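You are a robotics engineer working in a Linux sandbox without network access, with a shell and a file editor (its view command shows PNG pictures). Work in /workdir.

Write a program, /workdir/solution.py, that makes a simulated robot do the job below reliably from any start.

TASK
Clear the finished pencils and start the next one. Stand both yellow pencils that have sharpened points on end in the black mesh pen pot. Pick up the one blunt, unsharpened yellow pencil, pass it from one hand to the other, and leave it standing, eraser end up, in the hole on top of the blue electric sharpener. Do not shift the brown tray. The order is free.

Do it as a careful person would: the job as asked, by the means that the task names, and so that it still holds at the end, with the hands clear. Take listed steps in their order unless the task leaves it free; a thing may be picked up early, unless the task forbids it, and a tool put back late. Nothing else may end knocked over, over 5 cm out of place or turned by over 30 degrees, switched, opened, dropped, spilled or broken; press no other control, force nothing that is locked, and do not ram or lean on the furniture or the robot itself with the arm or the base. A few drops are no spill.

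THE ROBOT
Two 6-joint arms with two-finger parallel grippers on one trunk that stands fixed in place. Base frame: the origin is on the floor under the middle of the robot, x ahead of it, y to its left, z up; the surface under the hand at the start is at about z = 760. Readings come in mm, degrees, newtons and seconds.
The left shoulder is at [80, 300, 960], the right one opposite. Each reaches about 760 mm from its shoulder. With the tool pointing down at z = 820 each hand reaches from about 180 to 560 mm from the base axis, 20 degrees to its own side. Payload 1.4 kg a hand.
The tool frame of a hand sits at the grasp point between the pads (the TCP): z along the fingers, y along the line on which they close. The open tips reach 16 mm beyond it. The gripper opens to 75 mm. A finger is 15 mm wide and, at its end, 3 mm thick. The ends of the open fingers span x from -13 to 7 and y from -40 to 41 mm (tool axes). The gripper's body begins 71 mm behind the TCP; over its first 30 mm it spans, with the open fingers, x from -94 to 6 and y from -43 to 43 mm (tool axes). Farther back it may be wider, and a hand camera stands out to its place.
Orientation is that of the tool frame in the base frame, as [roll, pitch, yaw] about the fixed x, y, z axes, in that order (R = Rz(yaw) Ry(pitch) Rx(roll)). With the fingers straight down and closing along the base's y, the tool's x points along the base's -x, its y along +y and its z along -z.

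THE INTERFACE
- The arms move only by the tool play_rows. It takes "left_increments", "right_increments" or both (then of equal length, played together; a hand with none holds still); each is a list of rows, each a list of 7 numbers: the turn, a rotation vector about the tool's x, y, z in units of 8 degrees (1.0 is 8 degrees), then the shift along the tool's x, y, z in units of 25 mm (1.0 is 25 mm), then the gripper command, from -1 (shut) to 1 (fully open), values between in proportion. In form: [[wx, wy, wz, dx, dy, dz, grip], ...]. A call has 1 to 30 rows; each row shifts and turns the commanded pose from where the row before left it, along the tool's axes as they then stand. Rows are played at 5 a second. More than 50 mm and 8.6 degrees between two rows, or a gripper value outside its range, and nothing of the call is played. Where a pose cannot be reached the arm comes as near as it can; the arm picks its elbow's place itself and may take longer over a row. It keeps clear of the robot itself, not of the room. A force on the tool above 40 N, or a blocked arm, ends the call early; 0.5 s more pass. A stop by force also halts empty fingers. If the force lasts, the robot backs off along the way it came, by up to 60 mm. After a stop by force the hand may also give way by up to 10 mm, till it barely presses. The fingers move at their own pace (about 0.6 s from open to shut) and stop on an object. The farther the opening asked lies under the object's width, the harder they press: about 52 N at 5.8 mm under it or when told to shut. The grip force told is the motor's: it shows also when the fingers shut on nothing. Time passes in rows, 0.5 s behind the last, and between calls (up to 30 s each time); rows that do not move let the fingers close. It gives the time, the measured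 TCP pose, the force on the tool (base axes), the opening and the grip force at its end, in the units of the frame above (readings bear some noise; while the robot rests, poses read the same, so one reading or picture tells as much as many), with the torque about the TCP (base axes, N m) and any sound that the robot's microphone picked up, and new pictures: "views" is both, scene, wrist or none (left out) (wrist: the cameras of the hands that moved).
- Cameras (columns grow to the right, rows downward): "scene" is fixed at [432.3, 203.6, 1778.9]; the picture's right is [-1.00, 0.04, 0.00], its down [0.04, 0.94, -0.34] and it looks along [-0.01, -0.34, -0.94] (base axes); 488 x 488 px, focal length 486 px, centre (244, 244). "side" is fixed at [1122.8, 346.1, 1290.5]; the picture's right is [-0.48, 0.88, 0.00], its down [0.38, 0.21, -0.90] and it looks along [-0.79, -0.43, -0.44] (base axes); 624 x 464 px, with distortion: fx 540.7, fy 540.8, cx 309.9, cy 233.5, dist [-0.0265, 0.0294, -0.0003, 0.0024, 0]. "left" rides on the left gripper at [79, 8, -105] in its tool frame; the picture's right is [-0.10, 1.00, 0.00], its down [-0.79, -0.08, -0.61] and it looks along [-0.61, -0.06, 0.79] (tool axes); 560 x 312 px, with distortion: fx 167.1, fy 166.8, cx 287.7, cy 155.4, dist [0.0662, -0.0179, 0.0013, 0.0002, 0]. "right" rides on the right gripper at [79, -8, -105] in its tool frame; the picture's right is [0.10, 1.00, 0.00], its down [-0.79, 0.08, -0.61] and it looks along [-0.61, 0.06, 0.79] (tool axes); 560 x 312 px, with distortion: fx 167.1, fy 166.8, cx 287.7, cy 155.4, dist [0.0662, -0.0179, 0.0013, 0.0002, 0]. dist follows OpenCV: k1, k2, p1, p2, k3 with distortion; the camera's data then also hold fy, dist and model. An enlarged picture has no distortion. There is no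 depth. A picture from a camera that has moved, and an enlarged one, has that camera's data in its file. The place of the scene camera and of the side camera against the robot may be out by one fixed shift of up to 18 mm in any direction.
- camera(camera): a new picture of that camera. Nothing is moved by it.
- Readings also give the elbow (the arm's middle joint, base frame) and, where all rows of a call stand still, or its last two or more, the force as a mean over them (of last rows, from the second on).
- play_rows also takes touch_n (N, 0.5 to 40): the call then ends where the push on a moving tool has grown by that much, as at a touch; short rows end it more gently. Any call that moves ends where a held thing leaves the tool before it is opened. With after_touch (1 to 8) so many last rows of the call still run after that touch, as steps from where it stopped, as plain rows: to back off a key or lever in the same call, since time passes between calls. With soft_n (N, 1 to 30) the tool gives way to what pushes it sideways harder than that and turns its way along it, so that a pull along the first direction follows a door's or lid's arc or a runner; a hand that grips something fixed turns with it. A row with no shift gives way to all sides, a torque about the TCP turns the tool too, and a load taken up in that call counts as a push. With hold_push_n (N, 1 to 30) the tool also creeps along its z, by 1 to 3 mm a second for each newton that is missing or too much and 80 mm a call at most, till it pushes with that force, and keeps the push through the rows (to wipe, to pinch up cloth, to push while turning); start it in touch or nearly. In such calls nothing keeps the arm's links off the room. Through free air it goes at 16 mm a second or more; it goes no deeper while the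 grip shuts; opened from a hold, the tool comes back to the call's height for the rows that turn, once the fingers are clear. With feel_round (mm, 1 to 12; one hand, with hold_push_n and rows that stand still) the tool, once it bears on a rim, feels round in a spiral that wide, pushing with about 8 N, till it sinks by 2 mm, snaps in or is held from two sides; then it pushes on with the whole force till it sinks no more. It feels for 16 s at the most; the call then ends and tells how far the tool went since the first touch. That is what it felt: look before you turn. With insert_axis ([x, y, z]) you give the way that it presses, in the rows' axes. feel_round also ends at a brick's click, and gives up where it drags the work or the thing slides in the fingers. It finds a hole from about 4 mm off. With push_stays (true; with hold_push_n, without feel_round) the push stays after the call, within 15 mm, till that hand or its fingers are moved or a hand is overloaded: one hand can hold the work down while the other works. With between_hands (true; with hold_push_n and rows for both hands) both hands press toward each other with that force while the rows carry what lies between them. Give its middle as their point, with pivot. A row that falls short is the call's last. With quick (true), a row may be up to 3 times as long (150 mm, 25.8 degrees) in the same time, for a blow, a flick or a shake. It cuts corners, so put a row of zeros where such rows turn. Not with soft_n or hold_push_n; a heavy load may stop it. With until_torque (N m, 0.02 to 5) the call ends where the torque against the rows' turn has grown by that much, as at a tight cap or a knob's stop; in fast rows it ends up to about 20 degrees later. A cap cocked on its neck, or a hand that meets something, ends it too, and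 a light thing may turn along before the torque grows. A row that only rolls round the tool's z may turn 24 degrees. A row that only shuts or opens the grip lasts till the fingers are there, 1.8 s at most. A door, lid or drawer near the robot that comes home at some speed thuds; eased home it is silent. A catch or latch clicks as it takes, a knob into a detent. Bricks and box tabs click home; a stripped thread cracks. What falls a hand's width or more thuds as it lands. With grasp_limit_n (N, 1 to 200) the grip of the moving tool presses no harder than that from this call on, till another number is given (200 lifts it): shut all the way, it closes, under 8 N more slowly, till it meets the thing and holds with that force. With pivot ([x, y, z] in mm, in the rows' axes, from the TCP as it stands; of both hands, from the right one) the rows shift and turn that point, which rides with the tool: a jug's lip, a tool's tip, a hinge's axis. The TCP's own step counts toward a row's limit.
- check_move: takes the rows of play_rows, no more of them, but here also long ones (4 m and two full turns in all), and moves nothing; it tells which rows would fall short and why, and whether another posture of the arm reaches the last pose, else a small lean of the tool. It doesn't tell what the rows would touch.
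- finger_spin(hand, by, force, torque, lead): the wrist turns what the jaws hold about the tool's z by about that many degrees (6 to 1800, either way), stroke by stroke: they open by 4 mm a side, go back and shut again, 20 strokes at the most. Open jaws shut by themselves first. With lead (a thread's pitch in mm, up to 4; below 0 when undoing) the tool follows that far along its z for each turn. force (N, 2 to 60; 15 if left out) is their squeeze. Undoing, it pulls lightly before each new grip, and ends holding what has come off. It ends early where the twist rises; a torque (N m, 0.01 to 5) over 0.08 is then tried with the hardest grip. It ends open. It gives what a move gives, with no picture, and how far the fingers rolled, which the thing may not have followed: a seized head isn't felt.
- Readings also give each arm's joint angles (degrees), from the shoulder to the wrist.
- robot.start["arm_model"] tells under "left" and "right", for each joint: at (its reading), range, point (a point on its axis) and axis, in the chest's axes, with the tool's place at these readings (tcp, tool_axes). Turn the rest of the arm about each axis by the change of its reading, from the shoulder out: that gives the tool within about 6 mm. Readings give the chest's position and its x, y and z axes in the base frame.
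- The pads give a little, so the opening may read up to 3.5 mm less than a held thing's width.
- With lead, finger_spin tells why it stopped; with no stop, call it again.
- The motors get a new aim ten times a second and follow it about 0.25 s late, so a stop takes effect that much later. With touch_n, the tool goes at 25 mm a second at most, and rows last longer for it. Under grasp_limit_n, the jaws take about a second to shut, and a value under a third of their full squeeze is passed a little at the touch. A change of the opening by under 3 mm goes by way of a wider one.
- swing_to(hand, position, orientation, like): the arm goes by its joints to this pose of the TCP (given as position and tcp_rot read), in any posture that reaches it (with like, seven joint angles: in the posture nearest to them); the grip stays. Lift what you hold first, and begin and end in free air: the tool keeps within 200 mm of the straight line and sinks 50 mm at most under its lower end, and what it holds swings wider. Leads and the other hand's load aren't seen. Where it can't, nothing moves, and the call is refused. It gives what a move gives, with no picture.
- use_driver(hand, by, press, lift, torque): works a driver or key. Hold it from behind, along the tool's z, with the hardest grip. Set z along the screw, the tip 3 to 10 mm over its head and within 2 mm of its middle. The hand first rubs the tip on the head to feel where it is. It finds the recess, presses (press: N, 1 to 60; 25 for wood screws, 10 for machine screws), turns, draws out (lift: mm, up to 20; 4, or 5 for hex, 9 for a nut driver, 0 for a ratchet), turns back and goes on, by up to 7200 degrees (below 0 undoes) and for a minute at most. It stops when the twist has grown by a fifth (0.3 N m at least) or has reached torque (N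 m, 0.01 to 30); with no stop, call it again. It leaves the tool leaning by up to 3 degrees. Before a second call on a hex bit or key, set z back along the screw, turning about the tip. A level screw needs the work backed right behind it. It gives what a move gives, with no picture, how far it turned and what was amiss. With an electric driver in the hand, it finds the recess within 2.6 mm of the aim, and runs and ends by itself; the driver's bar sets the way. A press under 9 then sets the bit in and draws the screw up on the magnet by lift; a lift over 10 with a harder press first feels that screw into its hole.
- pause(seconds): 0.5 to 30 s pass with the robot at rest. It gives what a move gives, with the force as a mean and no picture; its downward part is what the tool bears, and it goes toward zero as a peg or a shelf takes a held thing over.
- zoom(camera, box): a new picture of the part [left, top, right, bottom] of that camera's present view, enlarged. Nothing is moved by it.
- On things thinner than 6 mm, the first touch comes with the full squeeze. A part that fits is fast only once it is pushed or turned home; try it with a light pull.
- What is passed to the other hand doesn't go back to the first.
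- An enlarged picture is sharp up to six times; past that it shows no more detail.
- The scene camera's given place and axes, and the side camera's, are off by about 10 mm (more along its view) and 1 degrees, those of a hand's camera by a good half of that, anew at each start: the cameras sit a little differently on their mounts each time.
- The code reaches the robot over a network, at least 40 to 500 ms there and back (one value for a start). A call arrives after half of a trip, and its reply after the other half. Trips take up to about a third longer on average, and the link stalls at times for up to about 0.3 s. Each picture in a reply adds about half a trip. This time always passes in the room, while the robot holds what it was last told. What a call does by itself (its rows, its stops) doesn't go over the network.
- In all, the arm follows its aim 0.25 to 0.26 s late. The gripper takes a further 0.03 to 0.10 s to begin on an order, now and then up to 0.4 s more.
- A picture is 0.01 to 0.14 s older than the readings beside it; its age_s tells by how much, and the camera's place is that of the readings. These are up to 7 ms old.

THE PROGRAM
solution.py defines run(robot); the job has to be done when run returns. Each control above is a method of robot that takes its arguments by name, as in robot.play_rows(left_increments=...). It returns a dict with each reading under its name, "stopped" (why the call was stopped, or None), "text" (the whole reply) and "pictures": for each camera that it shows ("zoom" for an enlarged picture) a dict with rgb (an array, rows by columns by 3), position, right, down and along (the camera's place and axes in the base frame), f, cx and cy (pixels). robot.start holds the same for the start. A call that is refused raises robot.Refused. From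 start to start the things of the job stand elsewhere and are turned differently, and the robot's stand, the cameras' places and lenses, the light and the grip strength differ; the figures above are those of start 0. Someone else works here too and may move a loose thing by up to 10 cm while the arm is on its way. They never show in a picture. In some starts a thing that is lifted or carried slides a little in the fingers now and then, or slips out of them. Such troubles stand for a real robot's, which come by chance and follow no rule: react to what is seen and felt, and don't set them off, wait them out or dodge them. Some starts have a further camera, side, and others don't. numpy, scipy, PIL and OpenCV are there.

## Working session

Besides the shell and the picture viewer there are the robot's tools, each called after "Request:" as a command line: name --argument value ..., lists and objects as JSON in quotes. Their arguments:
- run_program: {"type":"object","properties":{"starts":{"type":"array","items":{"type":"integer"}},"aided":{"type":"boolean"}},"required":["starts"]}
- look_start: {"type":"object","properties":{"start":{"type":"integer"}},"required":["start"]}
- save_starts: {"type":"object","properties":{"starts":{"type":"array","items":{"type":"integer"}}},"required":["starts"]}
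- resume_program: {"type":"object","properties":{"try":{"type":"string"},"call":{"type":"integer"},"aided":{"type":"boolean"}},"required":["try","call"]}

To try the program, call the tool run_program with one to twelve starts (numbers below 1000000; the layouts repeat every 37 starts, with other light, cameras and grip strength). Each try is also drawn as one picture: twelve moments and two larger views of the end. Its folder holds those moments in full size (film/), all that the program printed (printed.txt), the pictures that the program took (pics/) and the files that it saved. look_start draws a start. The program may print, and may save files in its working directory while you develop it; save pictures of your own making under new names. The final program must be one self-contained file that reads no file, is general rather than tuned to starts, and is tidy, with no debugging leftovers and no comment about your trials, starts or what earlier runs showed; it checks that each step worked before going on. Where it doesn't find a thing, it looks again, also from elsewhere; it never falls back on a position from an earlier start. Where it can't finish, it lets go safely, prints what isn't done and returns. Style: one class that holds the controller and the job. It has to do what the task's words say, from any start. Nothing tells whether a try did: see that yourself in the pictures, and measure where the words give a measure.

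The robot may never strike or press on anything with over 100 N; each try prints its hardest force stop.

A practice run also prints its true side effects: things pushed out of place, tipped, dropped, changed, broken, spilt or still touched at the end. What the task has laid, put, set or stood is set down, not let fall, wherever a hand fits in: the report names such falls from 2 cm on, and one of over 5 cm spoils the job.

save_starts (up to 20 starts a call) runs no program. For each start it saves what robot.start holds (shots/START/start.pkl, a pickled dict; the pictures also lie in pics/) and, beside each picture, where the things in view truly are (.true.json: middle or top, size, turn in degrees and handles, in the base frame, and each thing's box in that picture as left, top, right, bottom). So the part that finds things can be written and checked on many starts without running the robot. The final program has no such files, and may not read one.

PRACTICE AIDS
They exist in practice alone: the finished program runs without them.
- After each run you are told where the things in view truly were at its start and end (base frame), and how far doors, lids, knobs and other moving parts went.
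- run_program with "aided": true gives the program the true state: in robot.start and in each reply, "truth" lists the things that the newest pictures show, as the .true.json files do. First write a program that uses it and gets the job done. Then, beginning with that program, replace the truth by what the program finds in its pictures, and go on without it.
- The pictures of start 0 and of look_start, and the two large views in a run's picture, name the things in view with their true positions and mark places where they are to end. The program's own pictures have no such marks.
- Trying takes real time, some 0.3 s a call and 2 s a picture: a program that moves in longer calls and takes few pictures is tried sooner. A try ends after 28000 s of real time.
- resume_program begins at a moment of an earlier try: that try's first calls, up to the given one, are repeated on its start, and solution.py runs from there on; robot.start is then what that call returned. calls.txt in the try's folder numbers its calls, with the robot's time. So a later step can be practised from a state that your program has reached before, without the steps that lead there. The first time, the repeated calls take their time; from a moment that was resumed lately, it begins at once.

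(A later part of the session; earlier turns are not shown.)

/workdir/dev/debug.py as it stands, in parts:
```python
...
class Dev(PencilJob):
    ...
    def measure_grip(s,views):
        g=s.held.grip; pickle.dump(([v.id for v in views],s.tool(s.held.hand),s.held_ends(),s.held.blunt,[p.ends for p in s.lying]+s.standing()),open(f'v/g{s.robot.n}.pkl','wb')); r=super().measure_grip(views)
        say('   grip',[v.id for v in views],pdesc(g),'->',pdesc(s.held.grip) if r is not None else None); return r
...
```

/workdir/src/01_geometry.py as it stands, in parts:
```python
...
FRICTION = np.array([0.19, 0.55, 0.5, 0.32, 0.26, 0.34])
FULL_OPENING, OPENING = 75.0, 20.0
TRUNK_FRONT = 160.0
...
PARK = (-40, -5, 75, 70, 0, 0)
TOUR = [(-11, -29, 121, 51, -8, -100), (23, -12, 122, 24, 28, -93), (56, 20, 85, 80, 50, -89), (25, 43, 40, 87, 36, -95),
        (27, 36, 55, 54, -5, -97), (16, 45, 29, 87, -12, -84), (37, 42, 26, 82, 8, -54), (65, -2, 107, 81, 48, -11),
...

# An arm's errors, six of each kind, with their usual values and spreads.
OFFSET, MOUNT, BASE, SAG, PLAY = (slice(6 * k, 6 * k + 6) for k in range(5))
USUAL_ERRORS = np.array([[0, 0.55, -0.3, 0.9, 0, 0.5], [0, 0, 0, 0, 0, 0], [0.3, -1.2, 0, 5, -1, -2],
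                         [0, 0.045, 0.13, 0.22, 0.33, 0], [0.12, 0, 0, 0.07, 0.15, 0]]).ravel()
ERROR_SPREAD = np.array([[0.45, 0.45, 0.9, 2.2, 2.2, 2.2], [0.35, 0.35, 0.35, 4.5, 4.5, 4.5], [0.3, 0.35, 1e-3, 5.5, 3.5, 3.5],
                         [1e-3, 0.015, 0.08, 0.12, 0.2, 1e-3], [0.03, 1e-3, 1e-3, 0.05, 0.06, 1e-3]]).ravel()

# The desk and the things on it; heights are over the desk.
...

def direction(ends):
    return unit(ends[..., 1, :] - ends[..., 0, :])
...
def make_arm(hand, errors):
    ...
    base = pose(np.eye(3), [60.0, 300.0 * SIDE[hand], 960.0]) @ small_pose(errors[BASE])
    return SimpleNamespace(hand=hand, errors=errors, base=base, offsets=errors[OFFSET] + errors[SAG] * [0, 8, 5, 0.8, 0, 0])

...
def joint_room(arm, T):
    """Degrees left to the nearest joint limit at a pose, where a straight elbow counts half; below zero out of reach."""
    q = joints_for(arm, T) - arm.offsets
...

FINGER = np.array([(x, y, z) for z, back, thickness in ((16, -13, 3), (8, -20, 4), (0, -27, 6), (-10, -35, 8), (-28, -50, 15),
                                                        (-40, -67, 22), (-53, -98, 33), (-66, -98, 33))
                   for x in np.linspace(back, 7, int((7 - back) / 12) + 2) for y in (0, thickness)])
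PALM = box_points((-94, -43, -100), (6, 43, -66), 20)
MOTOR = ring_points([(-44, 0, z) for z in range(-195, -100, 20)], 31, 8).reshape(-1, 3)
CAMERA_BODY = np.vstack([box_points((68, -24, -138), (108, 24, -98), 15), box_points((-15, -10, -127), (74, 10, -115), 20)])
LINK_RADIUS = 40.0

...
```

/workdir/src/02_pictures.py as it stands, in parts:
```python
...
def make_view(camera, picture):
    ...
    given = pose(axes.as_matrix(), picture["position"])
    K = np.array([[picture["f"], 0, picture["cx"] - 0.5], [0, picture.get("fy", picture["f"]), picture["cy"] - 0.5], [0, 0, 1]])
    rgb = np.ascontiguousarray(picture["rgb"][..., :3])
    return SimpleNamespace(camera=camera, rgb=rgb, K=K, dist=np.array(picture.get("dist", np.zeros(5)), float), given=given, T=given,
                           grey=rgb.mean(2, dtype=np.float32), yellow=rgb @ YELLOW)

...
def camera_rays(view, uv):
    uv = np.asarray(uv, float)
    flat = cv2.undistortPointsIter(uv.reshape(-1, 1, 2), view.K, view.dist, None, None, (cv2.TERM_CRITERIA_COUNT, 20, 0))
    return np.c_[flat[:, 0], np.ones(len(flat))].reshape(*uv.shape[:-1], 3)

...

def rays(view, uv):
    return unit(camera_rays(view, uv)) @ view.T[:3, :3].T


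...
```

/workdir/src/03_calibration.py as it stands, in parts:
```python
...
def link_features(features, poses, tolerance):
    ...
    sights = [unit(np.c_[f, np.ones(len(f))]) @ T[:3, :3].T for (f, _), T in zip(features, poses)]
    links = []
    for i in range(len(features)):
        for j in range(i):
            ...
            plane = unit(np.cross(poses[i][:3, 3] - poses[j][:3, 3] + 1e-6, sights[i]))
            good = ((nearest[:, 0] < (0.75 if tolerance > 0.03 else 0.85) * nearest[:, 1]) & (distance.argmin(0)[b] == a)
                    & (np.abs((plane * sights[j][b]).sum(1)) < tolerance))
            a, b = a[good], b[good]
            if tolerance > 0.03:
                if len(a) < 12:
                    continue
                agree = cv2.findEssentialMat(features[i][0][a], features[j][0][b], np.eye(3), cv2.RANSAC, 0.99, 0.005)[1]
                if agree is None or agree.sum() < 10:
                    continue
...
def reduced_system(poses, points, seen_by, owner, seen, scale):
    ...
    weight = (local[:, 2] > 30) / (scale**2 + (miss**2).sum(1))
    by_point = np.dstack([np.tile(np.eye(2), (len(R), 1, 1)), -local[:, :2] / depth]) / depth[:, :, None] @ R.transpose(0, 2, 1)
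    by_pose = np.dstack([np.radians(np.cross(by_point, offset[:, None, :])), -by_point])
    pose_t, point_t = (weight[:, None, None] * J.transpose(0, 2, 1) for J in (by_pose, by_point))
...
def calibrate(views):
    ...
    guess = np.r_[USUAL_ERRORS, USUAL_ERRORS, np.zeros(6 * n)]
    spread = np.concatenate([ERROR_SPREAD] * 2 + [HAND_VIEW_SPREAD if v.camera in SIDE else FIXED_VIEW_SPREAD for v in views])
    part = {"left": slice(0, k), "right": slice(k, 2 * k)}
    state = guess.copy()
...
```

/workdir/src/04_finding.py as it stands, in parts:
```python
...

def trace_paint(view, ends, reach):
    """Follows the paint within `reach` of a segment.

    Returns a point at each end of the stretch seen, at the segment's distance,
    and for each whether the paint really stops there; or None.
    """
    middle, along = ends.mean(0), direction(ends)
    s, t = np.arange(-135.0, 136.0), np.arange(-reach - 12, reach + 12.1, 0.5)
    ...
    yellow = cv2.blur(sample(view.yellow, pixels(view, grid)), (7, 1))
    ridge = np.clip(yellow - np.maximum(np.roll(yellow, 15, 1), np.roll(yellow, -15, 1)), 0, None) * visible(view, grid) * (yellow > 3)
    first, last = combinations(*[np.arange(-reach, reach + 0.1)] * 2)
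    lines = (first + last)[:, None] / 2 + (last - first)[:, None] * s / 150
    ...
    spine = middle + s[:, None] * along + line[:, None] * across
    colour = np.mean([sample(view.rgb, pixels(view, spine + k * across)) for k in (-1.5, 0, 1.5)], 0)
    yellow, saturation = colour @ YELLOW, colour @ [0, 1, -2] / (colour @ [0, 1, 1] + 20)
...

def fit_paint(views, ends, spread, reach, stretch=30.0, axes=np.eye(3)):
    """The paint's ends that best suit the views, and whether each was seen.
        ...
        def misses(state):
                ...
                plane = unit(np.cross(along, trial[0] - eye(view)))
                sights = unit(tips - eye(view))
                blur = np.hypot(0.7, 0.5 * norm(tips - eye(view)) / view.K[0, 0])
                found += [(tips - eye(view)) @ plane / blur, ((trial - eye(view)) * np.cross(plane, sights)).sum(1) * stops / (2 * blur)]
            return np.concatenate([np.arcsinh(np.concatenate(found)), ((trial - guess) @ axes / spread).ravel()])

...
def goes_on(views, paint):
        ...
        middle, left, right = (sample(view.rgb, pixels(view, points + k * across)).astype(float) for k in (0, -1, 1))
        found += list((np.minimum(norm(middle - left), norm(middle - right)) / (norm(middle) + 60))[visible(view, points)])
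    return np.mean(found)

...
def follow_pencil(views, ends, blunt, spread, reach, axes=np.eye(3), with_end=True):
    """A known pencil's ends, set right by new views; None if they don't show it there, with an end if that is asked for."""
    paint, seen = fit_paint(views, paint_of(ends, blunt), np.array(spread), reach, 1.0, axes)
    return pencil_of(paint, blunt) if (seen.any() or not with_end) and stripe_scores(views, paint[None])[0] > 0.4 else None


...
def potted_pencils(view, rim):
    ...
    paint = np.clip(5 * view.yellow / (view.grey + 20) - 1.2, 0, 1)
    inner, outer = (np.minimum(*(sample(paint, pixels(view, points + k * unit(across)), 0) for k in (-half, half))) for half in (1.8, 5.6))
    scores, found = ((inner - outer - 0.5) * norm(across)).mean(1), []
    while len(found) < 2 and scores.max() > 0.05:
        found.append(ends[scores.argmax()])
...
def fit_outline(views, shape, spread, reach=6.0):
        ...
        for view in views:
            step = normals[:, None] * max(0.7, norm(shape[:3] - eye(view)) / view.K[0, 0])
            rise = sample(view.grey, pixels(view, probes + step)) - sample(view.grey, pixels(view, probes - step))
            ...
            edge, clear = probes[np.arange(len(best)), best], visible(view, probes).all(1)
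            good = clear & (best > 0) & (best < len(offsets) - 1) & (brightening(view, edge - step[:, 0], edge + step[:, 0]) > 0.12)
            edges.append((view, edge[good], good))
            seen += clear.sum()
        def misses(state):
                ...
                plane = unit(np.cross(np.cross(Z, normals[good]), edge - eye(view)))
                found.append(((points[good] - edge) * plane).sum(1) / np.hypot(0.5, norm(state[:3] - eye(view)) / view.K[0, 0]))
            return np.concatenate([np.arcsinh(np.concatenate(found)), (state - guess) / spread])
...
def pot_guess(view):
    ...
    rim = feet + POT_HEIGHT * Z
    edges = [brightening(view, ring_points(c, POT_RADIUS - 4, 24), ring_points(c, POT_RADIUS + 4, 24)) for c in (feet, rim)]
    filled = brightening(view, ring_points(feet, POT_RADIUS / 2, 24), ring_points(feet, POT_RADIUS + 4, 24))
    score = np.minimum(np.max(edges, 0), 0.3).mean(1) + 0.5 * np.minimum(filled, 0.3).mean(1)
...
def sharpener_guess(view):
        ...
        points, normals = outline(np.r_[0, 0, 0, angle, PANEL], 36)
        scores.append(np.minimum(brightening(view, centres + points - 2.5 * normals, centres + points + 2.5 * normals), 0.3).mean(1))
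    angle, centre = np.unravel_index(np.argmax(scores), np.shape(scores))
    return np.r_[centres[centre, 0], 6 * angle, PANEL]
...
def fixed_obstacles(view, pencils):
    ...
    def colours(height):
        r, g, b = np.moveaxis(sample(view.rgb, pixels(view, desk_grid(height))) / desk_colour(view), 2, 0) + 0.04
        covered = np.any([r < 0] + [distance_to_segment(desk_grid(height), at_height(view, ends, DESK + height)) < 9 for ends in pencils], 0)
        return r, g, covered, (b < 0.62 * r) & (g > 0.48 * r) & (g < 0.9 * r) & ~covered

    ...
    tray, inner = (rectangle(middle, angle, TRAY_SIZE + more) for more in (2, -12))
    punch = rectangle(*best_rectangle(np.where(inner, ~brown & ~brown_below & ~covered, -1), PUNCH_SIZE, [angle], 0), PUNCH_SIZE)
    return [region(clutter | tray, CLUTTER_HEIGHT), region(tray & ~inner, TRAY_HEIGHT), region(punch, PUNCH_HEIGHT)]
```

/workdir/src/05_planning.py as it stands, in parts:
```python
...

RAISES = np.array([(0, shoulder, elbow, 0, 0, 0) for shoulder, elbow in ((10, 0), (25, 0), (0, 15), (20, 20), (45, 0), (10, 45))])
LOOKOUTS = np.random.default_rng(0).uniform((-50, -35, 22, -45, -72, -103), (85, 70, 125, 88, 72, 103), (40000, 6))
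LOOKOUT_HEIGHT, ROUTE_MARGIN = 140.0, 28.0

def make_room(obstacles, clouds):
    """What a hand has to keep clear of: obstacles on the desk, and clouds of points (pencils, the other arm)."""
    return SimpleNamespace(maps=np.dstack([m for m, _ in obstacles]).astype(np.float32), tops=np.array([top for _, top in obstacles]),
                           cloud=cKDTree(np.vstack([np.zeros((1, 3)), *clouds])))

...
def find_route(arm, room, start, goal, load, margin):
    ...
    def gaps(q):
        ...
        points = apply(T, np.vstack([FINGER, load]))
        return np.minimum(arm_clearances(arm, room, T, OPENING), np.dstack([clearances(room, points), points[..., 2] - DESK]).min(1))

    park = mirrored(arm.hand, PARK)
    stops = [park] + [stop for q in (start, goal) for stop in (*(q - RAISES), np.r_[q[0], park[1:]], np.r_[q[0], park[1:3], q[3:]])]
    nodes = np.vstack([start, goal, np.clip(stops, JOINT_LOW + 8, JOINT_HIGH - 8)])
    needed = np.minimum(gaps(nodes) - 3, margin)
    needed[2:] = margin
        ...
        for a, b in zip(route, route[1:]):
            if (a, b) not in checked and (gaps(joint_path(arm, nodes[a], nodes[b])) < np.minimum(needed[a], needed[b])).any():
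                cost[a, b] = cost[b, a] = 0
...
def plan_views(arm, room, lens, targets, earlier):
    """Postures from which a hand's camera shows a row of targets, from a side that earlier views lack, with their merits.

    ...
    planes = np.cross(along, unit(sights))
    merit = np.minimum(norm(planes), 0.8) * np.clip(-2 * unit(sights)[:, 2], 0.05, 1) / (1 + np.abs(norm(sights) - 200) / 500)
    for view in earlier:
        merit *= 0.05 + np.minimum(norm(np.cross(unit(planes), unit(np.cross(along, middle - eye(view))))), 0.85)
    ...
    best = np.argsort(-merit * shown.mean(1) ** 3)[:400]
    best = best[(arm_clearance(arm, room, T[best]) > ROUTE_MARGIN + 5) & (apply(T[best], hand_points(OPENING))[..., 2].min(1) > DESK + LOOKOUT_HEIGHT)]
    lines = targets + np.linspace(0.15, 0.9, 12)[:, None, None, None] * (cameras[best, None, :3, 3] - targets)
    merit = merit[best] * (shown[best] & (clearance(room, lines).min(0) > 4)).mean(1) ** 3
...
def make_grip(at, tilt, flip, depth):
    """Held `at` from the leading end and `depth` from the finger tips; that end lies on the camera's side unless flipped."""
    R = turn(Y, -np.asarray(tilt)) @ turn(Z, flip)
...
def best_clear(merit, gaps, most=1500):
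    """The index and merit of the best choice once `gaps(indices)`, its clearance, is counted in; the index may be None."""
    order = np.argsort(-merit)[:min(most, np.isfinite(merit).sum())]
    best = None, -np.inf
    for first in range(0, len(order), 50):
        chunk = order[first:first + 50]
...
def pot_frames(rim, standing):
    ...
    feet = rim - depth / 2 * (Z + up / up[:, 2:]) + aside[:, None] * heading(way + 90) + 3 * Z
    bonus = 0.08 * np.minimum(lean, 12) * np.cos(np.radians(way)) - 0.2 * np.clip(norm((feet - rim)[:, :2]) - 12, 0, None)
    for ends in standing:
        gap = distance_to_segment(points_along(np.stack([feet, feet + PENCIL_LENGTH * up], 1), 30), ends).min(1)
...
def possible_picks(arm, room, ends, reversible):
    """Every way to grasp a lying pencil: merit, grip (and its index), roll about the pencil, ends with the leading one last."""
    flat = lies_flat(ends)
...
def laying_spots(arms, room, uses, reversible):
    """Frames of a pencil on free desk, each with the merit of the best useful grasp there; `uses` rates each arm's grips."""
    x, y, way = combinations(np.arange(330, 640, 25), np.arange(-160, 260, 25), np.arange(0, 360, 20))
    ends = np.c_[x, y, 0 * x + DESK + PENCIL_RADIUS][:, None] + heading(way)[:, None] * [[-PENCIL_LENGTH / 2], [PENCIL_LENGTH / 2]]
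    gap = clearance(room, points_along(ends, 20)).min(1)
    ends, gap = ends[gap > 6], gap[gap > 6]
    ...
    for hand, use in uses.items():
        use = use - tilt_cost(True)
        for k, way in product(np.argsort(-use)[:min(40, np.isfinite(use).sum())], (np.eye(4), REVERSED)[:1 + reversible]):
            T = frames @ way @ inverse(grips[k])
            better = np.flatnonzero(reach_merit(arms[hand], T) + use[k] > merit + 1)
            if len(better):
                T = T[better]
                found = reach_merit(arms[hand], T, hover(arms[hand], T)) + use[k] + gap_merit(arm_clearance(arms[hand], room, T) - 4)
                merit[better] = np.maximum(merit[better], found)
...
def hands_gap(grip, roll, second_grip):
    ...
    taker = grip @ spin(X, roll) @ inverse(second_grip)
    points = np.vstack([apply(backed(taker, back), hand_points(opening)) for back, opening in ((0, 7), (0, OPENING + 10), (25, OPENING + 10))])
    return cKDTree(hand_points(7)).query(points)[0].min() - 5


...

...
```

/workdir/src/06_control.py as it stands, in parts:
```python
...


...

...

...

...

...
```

```bash
cd /workdir; rm -rf src_old_4; cp -r src src_old_4; cat > /tmp/e.py <<'EOF'
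exec(open('/workdir/tools/sub.py').read())
P='/workdir/src/'
s=open(P+'01_geometry.py').read()
a=s.index('TOUR = ['); b=s.index("\n# An arm's errors")
T=eval(s[a+7:b]); rows=[', '.join(map(str,T[i:i+3])) for i in range(0,len(T),3)]
s=s[:a]+'TOUR = ['+',\n        '.join(rows)+']\n'+s[b:]
open(P+'01_geometry.py','w').write(s)
sub(P+'01_geometry.py',
('''ERROR_SPREAD = np.array([[0.45, 0.45, 0.9, 2.2, 2.2, 2.2], [0.35, 0.35, 0.35, 4.5, 4.5, 4.5], [0.3, 0.35, 1e-3, 5.5, 3.5, 3.5],
                         [1e-3, 0.015, 0.08, 0.12, 0.2, 1e-3], [0.03, 1e-3, 1e-3, 0.05, 0.06, 1e-3]]).ravel()''',
'''ERROR_SPREAD = np.array([[0.45, 0.45, 0.9, 2.2, 2.2, 2.2], [0.35, 0.35, 0.35, 4.5, 4.5, 4.5],
                         [0.3, 0.35, 1e-3, 5.5, 3.5, 3.5], [1e-3, 0.015, 0.08, 0.12, 0.2, 1e-3],
                         [0.03, 1e-3, 1e-3, 0.05, 0.06, 1e-3]]).ravel()'''),
("# An arm's errors, six of each kind, with their usual values and spreads.","# An arm's errors, six of each kind (joint offsets, camera mount, base, sag under load, play): usual values and spreads."),
('''    return SimpleNamespace(hand=hand, errors=errors, base=base, offsets=errors[OFFSET] + errors[SAG] * [0, 8, 5, 0.8, 0, 0])''',
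'''    offsets = errors[OFFSET] + errors[SAG] * USUAL_TORQUES
    return SimpleNamespace(hand=hand, errors=errors, base=base, offsets=offsets)'''),
('''FULL_OPENING, OPENING =''','''USUAL_TORQUES = np.array([0, 8, 5, 0.8, 0, 0])
FULL_OPENING, OPENING ='''),
('Degrees left to the nearest joint limit at a pose, where a straight elbow counts half; below zero out of reach.','Degrees left to the nearest joint limit at a pose, toward a straight elbow by half; below zero out of reach.'),
('''FINGER = np.array([(x, y, z) for z, back, thickness in ((16, -13, 3), (8, -20, 4), (0, -27, 6), (-10, -35, 8), (-28, -50, 15),
                                                        (-40, -67, 22), (-53, -98, 33), (-66, -98, 33))
''','''FINGER_SECTIONS = ((16, -13, 3), (8, -20, 4), (0, -27, 6), (-10, -35, 8),
                   (-28, -50, 15), (-40, -67, 22), (-53, -98, 33), (-66, -98, 33))
FINGER = np.array([(x, y, z) for z, back, thickness in FINGER_SECTIONS
'''),
('''CAMERA_BODY = np.vstack([box_points((68, -24, -138), (108, 24, -98), 15), box_points((-15, -10, -127), (74, 10, -115), 20)])''',
'''CAMERA_BODY = np.vstack([box_points((68, -24, -138), (108, 24, -98), 15),
                         box_points((-15, -10, -127), (74, 10, -115), 20)])'''),
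('''def direction(ends):''','''def best_first(merit, most):
    """The indices of the highest finite merits."""
    return np.argsort(-merit)[:min(most, np.isfinite(merit).sum())]


def direction(ends):'''))
sub(P+'02_pictures.py',
('''    K = np.array([[picture["f"], 0, picture["cx"] - 0.5], [0, picture.get("fy", picture["f"]), picture["cy"] - 0.5], [0, 0, 1]])
    rgb = np.ascontiguousarray(picture["rgb"][..., :3])
    return SimpleNamespace(camera=camera, rgb=rgb, K=K, dist=np.array(picture.get("dist", np.zeros(5)), float), given=given, T=given,
''','''    fx, fy = picture["f"], picture.get("fy", picture["f"])
    K = np.array([[fx, 0, picture["cx"] - 0.5], [0, fy, picture["cy"] - 0.5], [0, 0, 1]])
    rgb, dist = np.ascontiguousarray(picture["rgb"][..., :3]), np.array(picture.get("dist", np.zeros(5)), float)
    return SimpleNamespace(camera=camera, rgb=rgb, K=K, dist=dist, given=given, T=given,
'''),
('''    uv = np.asarray(uv, float)
    flat = cv2.undistortPointsIter(uv.reshape(-1, 1, 2), view.K, view.dist, None, None, (cv2.TERM_CRITERIA_COUNT, 20, 0))
''','''    uv, rounds = np.asarray(uv, float), (cv2.TERM_CRITERIA_COUNT, 20, 0)
    flat = cv2.undistortPointsIter(uv.reshape(-1, 1, 2), view.K, view.dist, None, None, rounds)
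'''),
('''def rays(view, uv):
    return unit(camera_rays(view, uv)) @ view.T[:3, :3].T
''','''def pixel_size(view, points):
    """How many millimetres a pixel covers at these points."""
    return norm(points - eye(view)) / view.K[0, 0]
'''))
sub(P+'03_calibration.py',
('''    links = []
    for i in''','''    rough, links = tolerance > 0.03, []
    for i in'''),
('(0.75 if tolerance > 0.03 else 0.85)','(0.75 if rough else 0.85)'),
('''            if tolerance > 0.03:
''','''            if rough:
'''),
('''                agree = cv2.findEssentialMat(features[i][0][a], features[j][0][b], np.eye(3), cv2.RANSAC, 0.99, 0.005)[1]
''','''                pairs = features[i][0][a], features[j][0][b]
                agree = cv2.findEssentialMat(*pairs, np.eye(3), cv2.RANSAC, 0.99, 0.005)[1]
'''),
('''    by_point = np.dstack([np.tile(np.eye(2), (len(R), 1, 1)), -local[:, :2] / depth]) / depth[:, :, None] @ R.transpose(0, 2, 1)
''','''    by_local = np.dstack([np.tile(np.eye(2), (len(R), 1, 1)), -local[:, :2] / depth]) / depth[:, :, None]
    by_point = by_local @ R.transpose(0, 2, 1)
'''),
('''    spread = np.concatenate([ERROR_SPREAD] * 2 + [HAND_VIEW_SPREAD if v.camera in SIDE else FIXED_VIEW_SPREAD for v in views])
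''','''    view_spreads = [HAND_VIEW_SPREAD if view.camera in SIDE else FIXED_VIEW_SPREAD for view in views]
    spread = np.concatenate([ERROR_SPREAD, ERROR_SPREAD, *view_spreads])
'''))
s=open(P+'04_finding.py').read()
a=s.index("    colour = np.mean([sample(view.rgb, pixels(view, spine"); b=s.index('def fit_paint(')
s=s[:a]+'''    return paint_ends(view, spine, across, rows[stretch][[0, -1]])


'''+s[b:]
s=s.replace('''def trace_paint(view, ends, reach):
    """Follows the paint within `reach` of a segment.

    Returns a point at each end of the stretch seen, at the segment's distance,
    and for each whether the paint really stops there; or None.
    """
''','''def paint_ends(view, spine, across, rough):
    """Where the paint ends near two indices into its middle line (a point each mm), and whether it really stops."""
    colour = np.mean([sample(view.rgb, pixels(view, spine + k * across)) for k in (-1.5, 0, 1.5)], 0)
    yellow, saturation = colour @ YELLOW, colour @ [0, 1, -2] / (colour @ [0, 1, 1] + 20)
    seen, along = visible(view, spine), unit(spine[-1] - spine[0])
    tips, stops = [], []
    for way, end in zip((-1, 1), rough):
        near = np.clip(end + way * np.arange(-34, 13), 0, len(spine) - 1)
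        usual, paint = np.median(saturation[near[:20]]), np.percentile(yellow[near[:20]], 60)
        pale, rich = saturation[near] < usual - 0.3, saturation[near] > max(usual - 0.2, 0.3)
        level = np.select([pale, rich], [np.minimum(yellow[near], 0), paint], yellow[near])
        beyond = np.median(level[-8:])
        edge = max(np.flatnonzero(level > (paint + max(beyond, 0.15 * paint)) / 2), default=0)
        tips.append(spine[near[edge]] + 0.5 * way * along)
        stops.append(bool(seen[near[max(edge - 5, 0):edge + 6]].all() and paint - beyond > 15 and 10 < edge < 42))
    return np.array(tips), stops


def trace_paint(view, ends, reach):
    """Follows the paint within `reach` of a segment, at the segment's distance; returns its `paint_ends`, or None."""
''')
open(P+'04_finding.py','w').write(s)
sub(P+'04_finding.py',
('''    ridge = np.clip(yellow - np.maximum(np.roll(yellow, 15, 1), np.roll(yellow, -15, 1)), 0, None) * visible(view, grid) * (yellow > 3)
''','''    beside = np.maximum(np.roll(yellow, 15, 1), np.roll(yellow, -15, 1))
    ridge = np.clip(yellow - beside, 0, None) * visible(view, grid) * (yellow > 3)
'''),
('''                sights = unit(tips - eye(view))
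                blur = np.hypot(0.7, 0.5 * norm(tips - eye(view)) / view.K[0, 0])
                found += [(tips - eye(view)) @ plane / blur, ((trial - eye(view)) * np.cross(plane, sights)).sum(1) * stops / (2 * blur)]
''','''                aside = (tips - eye(view)) @ plane
                beyond = ((trial - eye(view)) * np.cross(plane, unit(tips - eye(view)))).sum(1)
                blur = np.hypot(0.7, 0.5 * pixel_size(view, tips))
                found += [aside / blur, beyond * stops / (2 * blur)]
'''),
('''        found += list((np.minimum(norm(middle - left), norm(middle - right)) / (norm(middle) + 60))[visible(view, points)])
''','''        contrast = np.minimum(norm(middle - left), norm(middle - right)) / (norm(middle) + 60)
        found += list(contrast[visible(view, points)])
'''),
('''"""A known pencil's ends, set right by new views; None if they don't show it there, with an end if that is asked for."""''','''"""A known pencil's ends, set right by new views; None unless they show it there, by default with an end."""'''),
('''    return pencil_of(paint, blunt) if (seen.any() or not with_end) and stripe_scores(views, paint[None])[0] > 0.4 else None
''','''    shown = (seen.any() or not with_end) and stripe_scores(views, paint[None])[0] > 0.4
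    return pencil_of(paint, blunt) if shown else None
'''),
('''    inner, outer = (np.minimum(*(sample(paint, pixels(view, points + k * unit(across)), 0) for k in (-half, half))) for half in (1.8, 5.6))
''','''    inner, outer = (np.minimum(*(sample(paint, pixels(view, points + k * unit(across)), 0) for k in (-half, half)))
                    for half in (1.8, 5.6))
'''),
('max(0.7, norm(shape[:3] - eye(view)) / view.K[0, 0])','max(0.7, pixel_size(view, shape[:3]))'),
('''            good = clear & (best > 0) & (best < len(offsets) - 1) & (brightening(view, edge - step[:, 0], edge + step[:, 0]) > 0.12)
''','''            strong = brightening(view, edge - step[:, 0], edge + step[:, 0]) > 0.12
            good = clear & strong & (best > 0) & (best < len(offsets) - 1)
'''),
('np.hypot(0.5, norm(state[:3] - eye(view)) / view.K[0, 0])','np.hypot(0.5, pixel_size(view, state[:3]))'),
('''    edges = [brightening(view, ring_points(c, POT_RADIUS - 4, 24), ring_points(c, POT_RADIUS + 4, 24)) for c in (feet, rim)]
''','''    edges = [brightening(view, *(ring_points(centre, POT_RADIUS + k, 24) for k in (-4, 4))) for centre in (feet, rim)]
'''),
('''        scores.append(np.minimum(brightening(view, centres + points - 2.5 * normals, centres + points + 2.5 * normals), 0.3).mean(1))
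''','''        edges = brightening(view, centres + points - 2.5 * normals, centres + points + 2.5 * normals)
        scores.append(np.minimum(edges, 0.3).mean(1))
'''),
('''        r, g, b = np.moveaxis(sample(view.rgb, pixels(view, desk_grid(height))) / desk_colour(view), 2, 0) + 0.04
        covered = np.any([r < 0] + [distance_to_segment(desk_grid(height), at_height(view, ends, DESK + height)) < 9 for ends in pencils], 0)
''','''        grid = desk_grid(height)
        r, g, b = np.moveaxis(sample(view.rgb, pixels(view, grid)) / desk_colour(view), 2, 0) + 0.04
        covered = np.zeros(r.shape, bool)
        for ends in pencils:
            covered |= distance_to_segment(grid, at_height(view, ends, DESK + height)) < 9
'''),
('''    punch = rectangle(*best_rectangle(np.where(inner, ~brown & ~brown_below & ~covered, -1), PUNCH_SIZE, [angle], 0), PUNCH_SIZE)
''','''    in_tray = np.where(inner, ~brown & ~brown_below & ~covered, -1)
    punch = rectangle(*best_rectangle(in_tray, PUNCH_SIZE, [angle], 0), PUNCH_SIZE)
'''))
sub(P+'05_planning.py',
('''RAISES = np.array([(0, shoulder, elbow, 0, 0, 0) for shoulder, elbow in ((10, 0), (25, 0), (0, 15), (20, 20), (45, 0), (10, 45))])
''','''RAISES = np.array([(0, shoulder, elbow, 0, 0, 0)
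                   for shoulder, elbow in ((10, 0), (25, 0), (0, 15), (20, 20), (45, 0), (10, 45))])
'''),
('''    return SimpleNamespace(maps=np.dstack([m for m, _ in obstacles]).astype(np.float32), tops=np.array([top for _, top in obstacles]),
''','''    maps, tops = zip(*obstacles)
    return SimpleNamespace(maps=np.dstack(maps).astype(np.float32), tops=np.array(tops),
'''),
('''        return np.minimum(arm_clearances(arm, room, T, OPENING), np.dstack([clearances(room, points), points[..., 2] - DESK]).min(1))
''','''        carried = np.dstack([clearances(room, points), points[..., 2] - DESK]).min(1)
        return np.minimum(arm_clearances(arm, room, T, OPENING), carried)

    def blocked(a, b):
        return (gaps(joint_path(arm, nodes[a], nodes[b])) < np.minimum(needed[a], needed[b])).any()
'''),
('''    stops = [park] + [stop for q in (start, goal) for stop in (*(q - RAISES), np.r_[q[0], park[1:]], np.r_[q[0], park[1:3], q[3:]])]
''','''    stops = [park] + [stop for q in (start, goal)
                      for stop in (*(q - RAISES), np.r_[q[0], park[1:]], np.r_[q[0], park[1:3], q[3:]])]
'''),
('not in checked and (gaps(joint_path(arm, nodes[a], nodes[b])) < np.minimum(needed[a], needed[b])).any():','not in checked and blocked(a, b):'),
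('''Postures from which a hand's camera shows a row of targets, from a side that earlier views lack, with their merits.''','''Postures, with their merits, from which a hand's camera shows a row of targets from a new side.'''),
('''    merit = np.minimum(norm(planes), 0.8) * np.clip(-2 * unit(sights)[:, 2], 0.05, 1) / (1 + np.abs(norm(sights) - 200) / 500)
''','''    from_above, off_range = np.clip(-2 * unit(sights)[:, 2], 0.05, 1), np.abs(norm(sights) - 200) / 500
    merit = np.minimum(norm(planes), 0.8) * from_above / (1 + off_range)
'''),
('''    best = best[(arm_clearance(arm, room, T[best]) > ROUTE_MARGIN + 5) & (apply(T[best], hand_points(OPENING))[..., 2].min(1) > DESK + LOOKOUT_HEIGHT)]
''','''    high = apply(T[best], hand_points(OPENING))[..., 2].min(1) > DESK + LOOKOUT_HEIGHT
    best = best[high & (arm_clearance(arm, room, T[best]) > ROUTE_MARGIN + 5)]
'''),
("""Held `at` from the leading end and `depth` from the finger tips; that end lies on the camera's side unless flipped.""","""Held `at` from the leading end and `depth` from the tips; that end lies on the camera's side unless flipped."""),
("The index and merit of the best choice once `gaps(indices)`, its clearance, is counted in; the index may be None.","The index (or None) and merit of the best choice once `gaps(indices)`, its clearance, is counted in."),
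('''    order = np.argsort(-merit)[:min(most, np.isfinite(merit).sum())]
    best = None, -np.inf
''','''    order, best = best_first(merit, most), (None, -np.inf)
'''),
('''    bonus = 0.08 * np.minimum(lean, 12) * np.cos(np.radians(way)) - 0.2 * np.clip(norm((feet - rim)[:, :2]) - 12, 0, None)
''','''    near_wall = np.clip(norm((feet - rim)[:, :2]) - 12, 0, None)
    bonus = 0.08 * np.minimum(lean, 12) * np.cos(np.radians(way)) - 0.2 * near_wall
'''),
("Every way to grasp a lying pencil: merit, grip (and its index), roll about the pencil, ends with the leading one last.","Every way to grasp a lying pencil: merit, grip and its index, roll about the pencil, ends (leading one last)."),
("Frames of a pencil on free desk, each with the merit of the best useful grasp there; `uses` rates each arm's grips.","Frames of a pencil on free desk, with the merit of the best grasp at each; `uses` rates each arm's grips."),
('''    ends = np.c_[x, y, 0 * x + DESK + PENCIL_RADIUS][:, None] + heading(way)[:, None] * [[-PENCIL_LENGTH / 2], [PENCIL_LENGTH / 2]]
''','''    middles = np.c_[x, y, np.full(len(x), DESK + PENCIL_RADIUS)]
    ends = middles[:, None] + heading(way)[:, None] * [[-PENCIL_LENGTH / 2], [PENCIL_LENGTH / 2]]
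'''),
('''        use = use - tilt_cost(True)
        for k, way in product(np.argsort(-use)[:min(40, np.isfinite(use).sum())], (np.eye(4), REVERSED)[:1 + reversible]):
            T = frames @ way @ inverse(grips[k])
            better = np.flatnonzero(reach_merit(arms[hand], T) + use[k] > merit + 1)
''','''        arm, use = arms[hand], use - tilt_cost(True)
        for k, way in product(best_first(use, 40), (np.eye(4), REVERSED)[:1 + reversible]):
            T = frames @ way @ inverse(grips[k])
            better = np.flatnonzero(reach_merit(arm, T) + use[k] > merit + 1)
'''),
('reach_merit(arms[hand], T, hover(arms[hand], T)) + use[k] + gap_merit(arm_clearance(arms[hand], room, T) - 4)','reach_merit(arm, T, hover(arm, T)) + use[k] + gap_merit(arm_clearance(arm, room, T) - 4)'),
('''    points = np.vstack([apply(backed(taker, back), hand_points(opening)) for back, opening in ((0, 7), (0, OPENING + 10), (25, OPENING + 10))])
''','''    points = np.vstack([apply(backed(taker, back), hand_points(opening))
                        for back, opening in ((0, 7), (0, OPENING + 10), (25, OPENING + 10))])
'''),
("The giver's pose for a handover, best over bare desk, and the roll about the pencil from which the taker comes; or None.","The giver's pose for a handover, best over bare desk, and the taker's roll about the pencil; or None."),
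('''            return np.min([arm_clearance(giver, room, offers[k]), arm_clearance(taker, room, takes[k]), arm_clearance(taker, room, waits[k]),
                           clearance(room, apply(frames[k], points_along(SHAFT, 12))).min(1)], 0) - 15

        k, merit = best_clear(bonus + reach_merit(taker, takes, waits) + gap_merit(hands_gap(grip, roll, second_grip) - 4), gaps)
''','''            arms = [arm_clearance(arm, room, T[k]) for arm, T in ((giver, offers), (taker, takes), (taker, waits))]
            return np.min([*arms, clearance(room, apply(frames[k], points_along(SHAFT, 12))).min(1)], 0) - 15

        apart = gap_merit(hands_gap(grip, roll, second_grip) - 4)
        k, merit = best_clear(bonus + reach_merit(taker, takes, waits) + apart, gaps)
'''))
sub(P+'06_control.py',
('''HOLE_TRIALS = np.array([(0, 0, 0), (-1.2, 0, 0), (1.2, 0, 0), (0, 0, 0), (0, 1.6, 0), (0, -1.6, 0), (-2, 1.5, 0), (2, 0, 0), (-2, -1.5, 0)])
''','''HOLE_OFFSETS = np.array([(0, 0, 0), (-1.2, 0, 0), (1.2, 0, 0), (0, 0, 0), (0, 1.6, 0), (0, -1.6, 0),
                         (-2, 1.5, 0), (2, 0, 0), (-2, -1.5, 0)])
'''),
('enumerate(HOLE_TRIALS)','enumerate(HOLE_OFFSETS)'),
('''            self.slack[hand] = np.clip(self.slack[hand] - (self.read_joints(hand)[0] - before[hand]) / USUAL_ERRORS[PLAY][0], -1, 1)
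''','''            turned = self.read_joints(hand)[0] - before[hand]
            self.slack[hand] = np.clip(self.slack[hand] - turned / USUAL_ERRORS[PLAY][0], -1, 1)
'''),
('''            rows = np.c_[turn_vector(steps[:, :3, :3]) / 8, steps[:, :3, 3] / 25, np.full(len(steps), 2 * self.opening[hand] / FULL_OPENING - 1)]
''','''            grip = np.full(len(steps), 2 * self.opening[hand] / FULL_OPENING - 1)
            rows = np.c_[turn_vector(steps[:, :3, :3]) / 8, steps[:, :3, 3] / 25, grip]
'''),
("The arm is soft, so a few steps against something press on it only lightly. Friction too may hold it for some steps.","The arm is soft, so a few steps against something press on it only lightly; friction too may hold it a while."),
("Takes a free hand's camera to where it best shows a row of targets; returns its enlarged view, if any, in a list.","Takes a free hand's camera to where it best shows a row of targets; returns a list of its view, if any."),
("Adds hand views of the targets, at least so many and four at most, until `find` makes something of them; else None.","Adds from `least` to four hand views of the targets, until `find` makes something of them; else None."),
('''        for stripe, first in zip(stripes, close):
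            known = [at_height(view, ends, stripe[0, 2]) for ends in [pencil.ends for pencil in self.lying] + self.standing()]
            if not self.missing() or any((distance_to_segment(points_along(stripe, 10), ends) < 9).mean() > 0.45 for ends in known):
                continue
            pencil = lying_pencil(first, stripe, others) or self.search(lambda views: lying_pencil(first, stripe, views[1:]),
                                                                         points_along(stripe, 6), [first])
            if pencil and not any(norm(end[:2] - self.pot[:2]) < POT_RADIUS and end[2] < self.pot[2] - 10 for end in pencil.ends):
                self.lying.append(pencil)
''','''        for stripe, first in zip(stripes, close):
            known = [at_height(view, ends, stripe[0, 2]) for ends in self.resting()]
            covered = [(distance_to_segment(points_along(stripe, 10), ends) < 9).mean() for ends in known]
            if not self.missing() or max(covered, default=0) > 0.45:
                continue
            pencil = lying_pencil(first, stripe, others) or self.search(
                lambda views: lying_pencil(first, stripe, views[1:]), points_along(stripe, 6), [first])
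            if pencil and not any(norm(end[:2]) < POT_RADIUS and end[2] < -10 for end in pencil.ends - self.pot[:3]):
                self.lying.append(pencil)
'''),
('''    def standing(self):
        return self.potted + [self.seated] * (self.seated is not None)
''','''    def resting(self, without=None):
        """The ends of the known pencils that no hand holds."""
        lying = [pencil.ends for pencil in self.lying if pencil is not without]
        return lying + self.potted + ([] if self.seated is None else [self.seated])
'''),
('''        pencils = [pencil.ends for pencil in self.lying if pencil is not without] + self.standing()
''','''        pencils = self.resting(without)
'''),
('len(self.lying) + len(self.standing()) + (self.held','len(self.resting()) + (self.held'),
('''        others = [pencil.ends for pencil in self.lying] + self.standing()
        ends = held_pencil([hiding(view, others) for view in views], tool, self.held_ends(), held.blunt)
''','''        ends = held_pencil([hiding(view, self.resting()) for view in views], tool, self.held_ends(), held.blunt)
'''),
('''        self.seated = self.search(lambda views: seated_pencil(views, hole), hole + np.outer(np.linspace(10, 140, 8), Z), [])
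''','''        targets = hole + np.outer(np.linspace(10, 140, 8), Z)
        self.seated = self.search(lambda views: seated_pencil(views, hole), targets, [])
'''),
("Finds anew where the pot, the sharpener and the pencils are; what the scene camera misses, the hands look for.","Finds anew the pot, the sharpener and the pencils; what the scene camera misses, the hands look for."),
('''            for q in TOUR[1::2]:
                if arm_clearance(self.arms[hand], self.room(), forward(self.arms[hand], mirrored(hand, q))) > ROUTE_MARGIN:
                    views += [self.picture(hand)] if self.try_travel(hand, mirrored(hand, q)) else []
''','''            for q in mirrored(hand, TOUR[1::2]):
                free = arm_clearance(self.arms[hand], self.room(), forward(self.arms[hand], q)) > ROUTE_MARGIN
                if free and self.try_travel(hand, q):
                    views.append(self.picture(hand))
'''),
('''            return {hand: np.array([plan(self.arms[hand], grip)[1] if want else -np.inf for grip, want in zip(grips, wanted)]) for hand in SIDE}
''','''            return {hand: np.array([plan(arm, grip)[1] if want else -np.inf for grip, want in zip(grips, wanted)])
                    for hand, arm in self.arms.items()}
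'''),
('''        return {self.taker: seating[self.taker], OTHER[self.taker]: uses[OTHER[self.taker]] - 40} if self.taker else uses
''','''        if self.taker:
            return {self.taker: seating[self.taker], OTHER[self.taker]: uses[OTHER[self.taker]] - 40}
        return uses
'''),
('''                choices.append((pick.merit + plan_laying(self.arms[pick.hand], room, pick.grip, *spots)[1] - detour, pick, spots))
''','''                laying = plan_laying(self.arms[pick.hand], room, pick.grip, *spots)[1]
                choices.append((pick.merit + laying - detour, pick, spots))
'''),
('''            if self.search(self.measure_grip, targets, [self.close_up("scene", targets, 60)], 1, keep_clear=self.sweep(poses), margin=50) is None:
''','''            views = [self.close_up("scene", targets, 60)]
            if self.search(self.measure_grip, targets, views, 1, keep_clear=self.sweep(poses), margin=50) is None:
'''),
('''        self.lying.append(SimpleNamespace(ends=self.held_ends() * [1, 1, 0] + (DESK + PENCIL_RADIUS) * Z, blunt=held.blunt))
''','''        ends = self.held_ends() * [1, 1, 0] + (DESK + PENCIL_RADIUS) * Z
        self.lying.append(SimpleNamespace(ends=ends, blunt=held.blunt))
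'''),
('''            merit = np.where(apart > HANDS_APART - 15, merits + 0.2 * np.minimum(apart, HANDS_APART) - tilt_cost(False), -np.inf)
            for k in np.argsort(-merit)[:min(6, np.isfinite(merit).sum())]:
''','''            merit = merits + 0.2 * np.minimum(apart, HANDS_APART) - tilt_cost(False)
            for k in best_first(np.where(apart > HANDS_APART - 15, merit, -np.inf), 6):
'''))
sub('/workdir/dev/debug.py',('[p.ends for p in s.lying]+s.standing()','s.resting()'))
EOF
python3 /tmp/e.py && ./build.sh; awk 'length>120 {print FILENAME":"FNR": "$0}' src/*.py; grep -n "standing()" src/*.py
```

```text
1834 solution.py
```

```bash
cd /workdir && ls && wc -l src/*.py solution.py && cat build.sh && ls tools dev
```

```text
__pycache__
build.sh
dev
pics
runs
shots
solution.py
src
src_old_1
src_old_2
src_old_3
src_old_4
start0
tools
view
   298 src/01_geometry.py
   112 src/02_pictures.py
   144 src/03_calibration.py
   370 src/04_finding.py
   295 src/05_planning.py
   615 src/06_control.py
  1834 solution.py
  3668 total
#!/bin/bash
cd /workdir; cat src/0*.py "$@" > solution.py; python3 -m py_compile solution.py && python3 -m pyflakes solution.py 2>/dev/null; wc -l solution.py
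dev:
base.py
debug.py
e1.py
e2.py
e3.py
e4.py
faults.py
rec.py
resume.py

tools:
a1.py
ba.py
design.py
fit.py
g.py
lib.py
m.py
mont.py
moved.py
odd.py
ov.py
recal.py
sfm.py
sub.py
summ.py
t1.py
t10.py
t11.py
t12.py
t13.py
t14.py
t15.py
t16.py
t17.py
t2.py
t3.py
t4.py
t5.py
t6.py
t7.py
t8.py
t9.py
tcal.py
v.py
z.py
```

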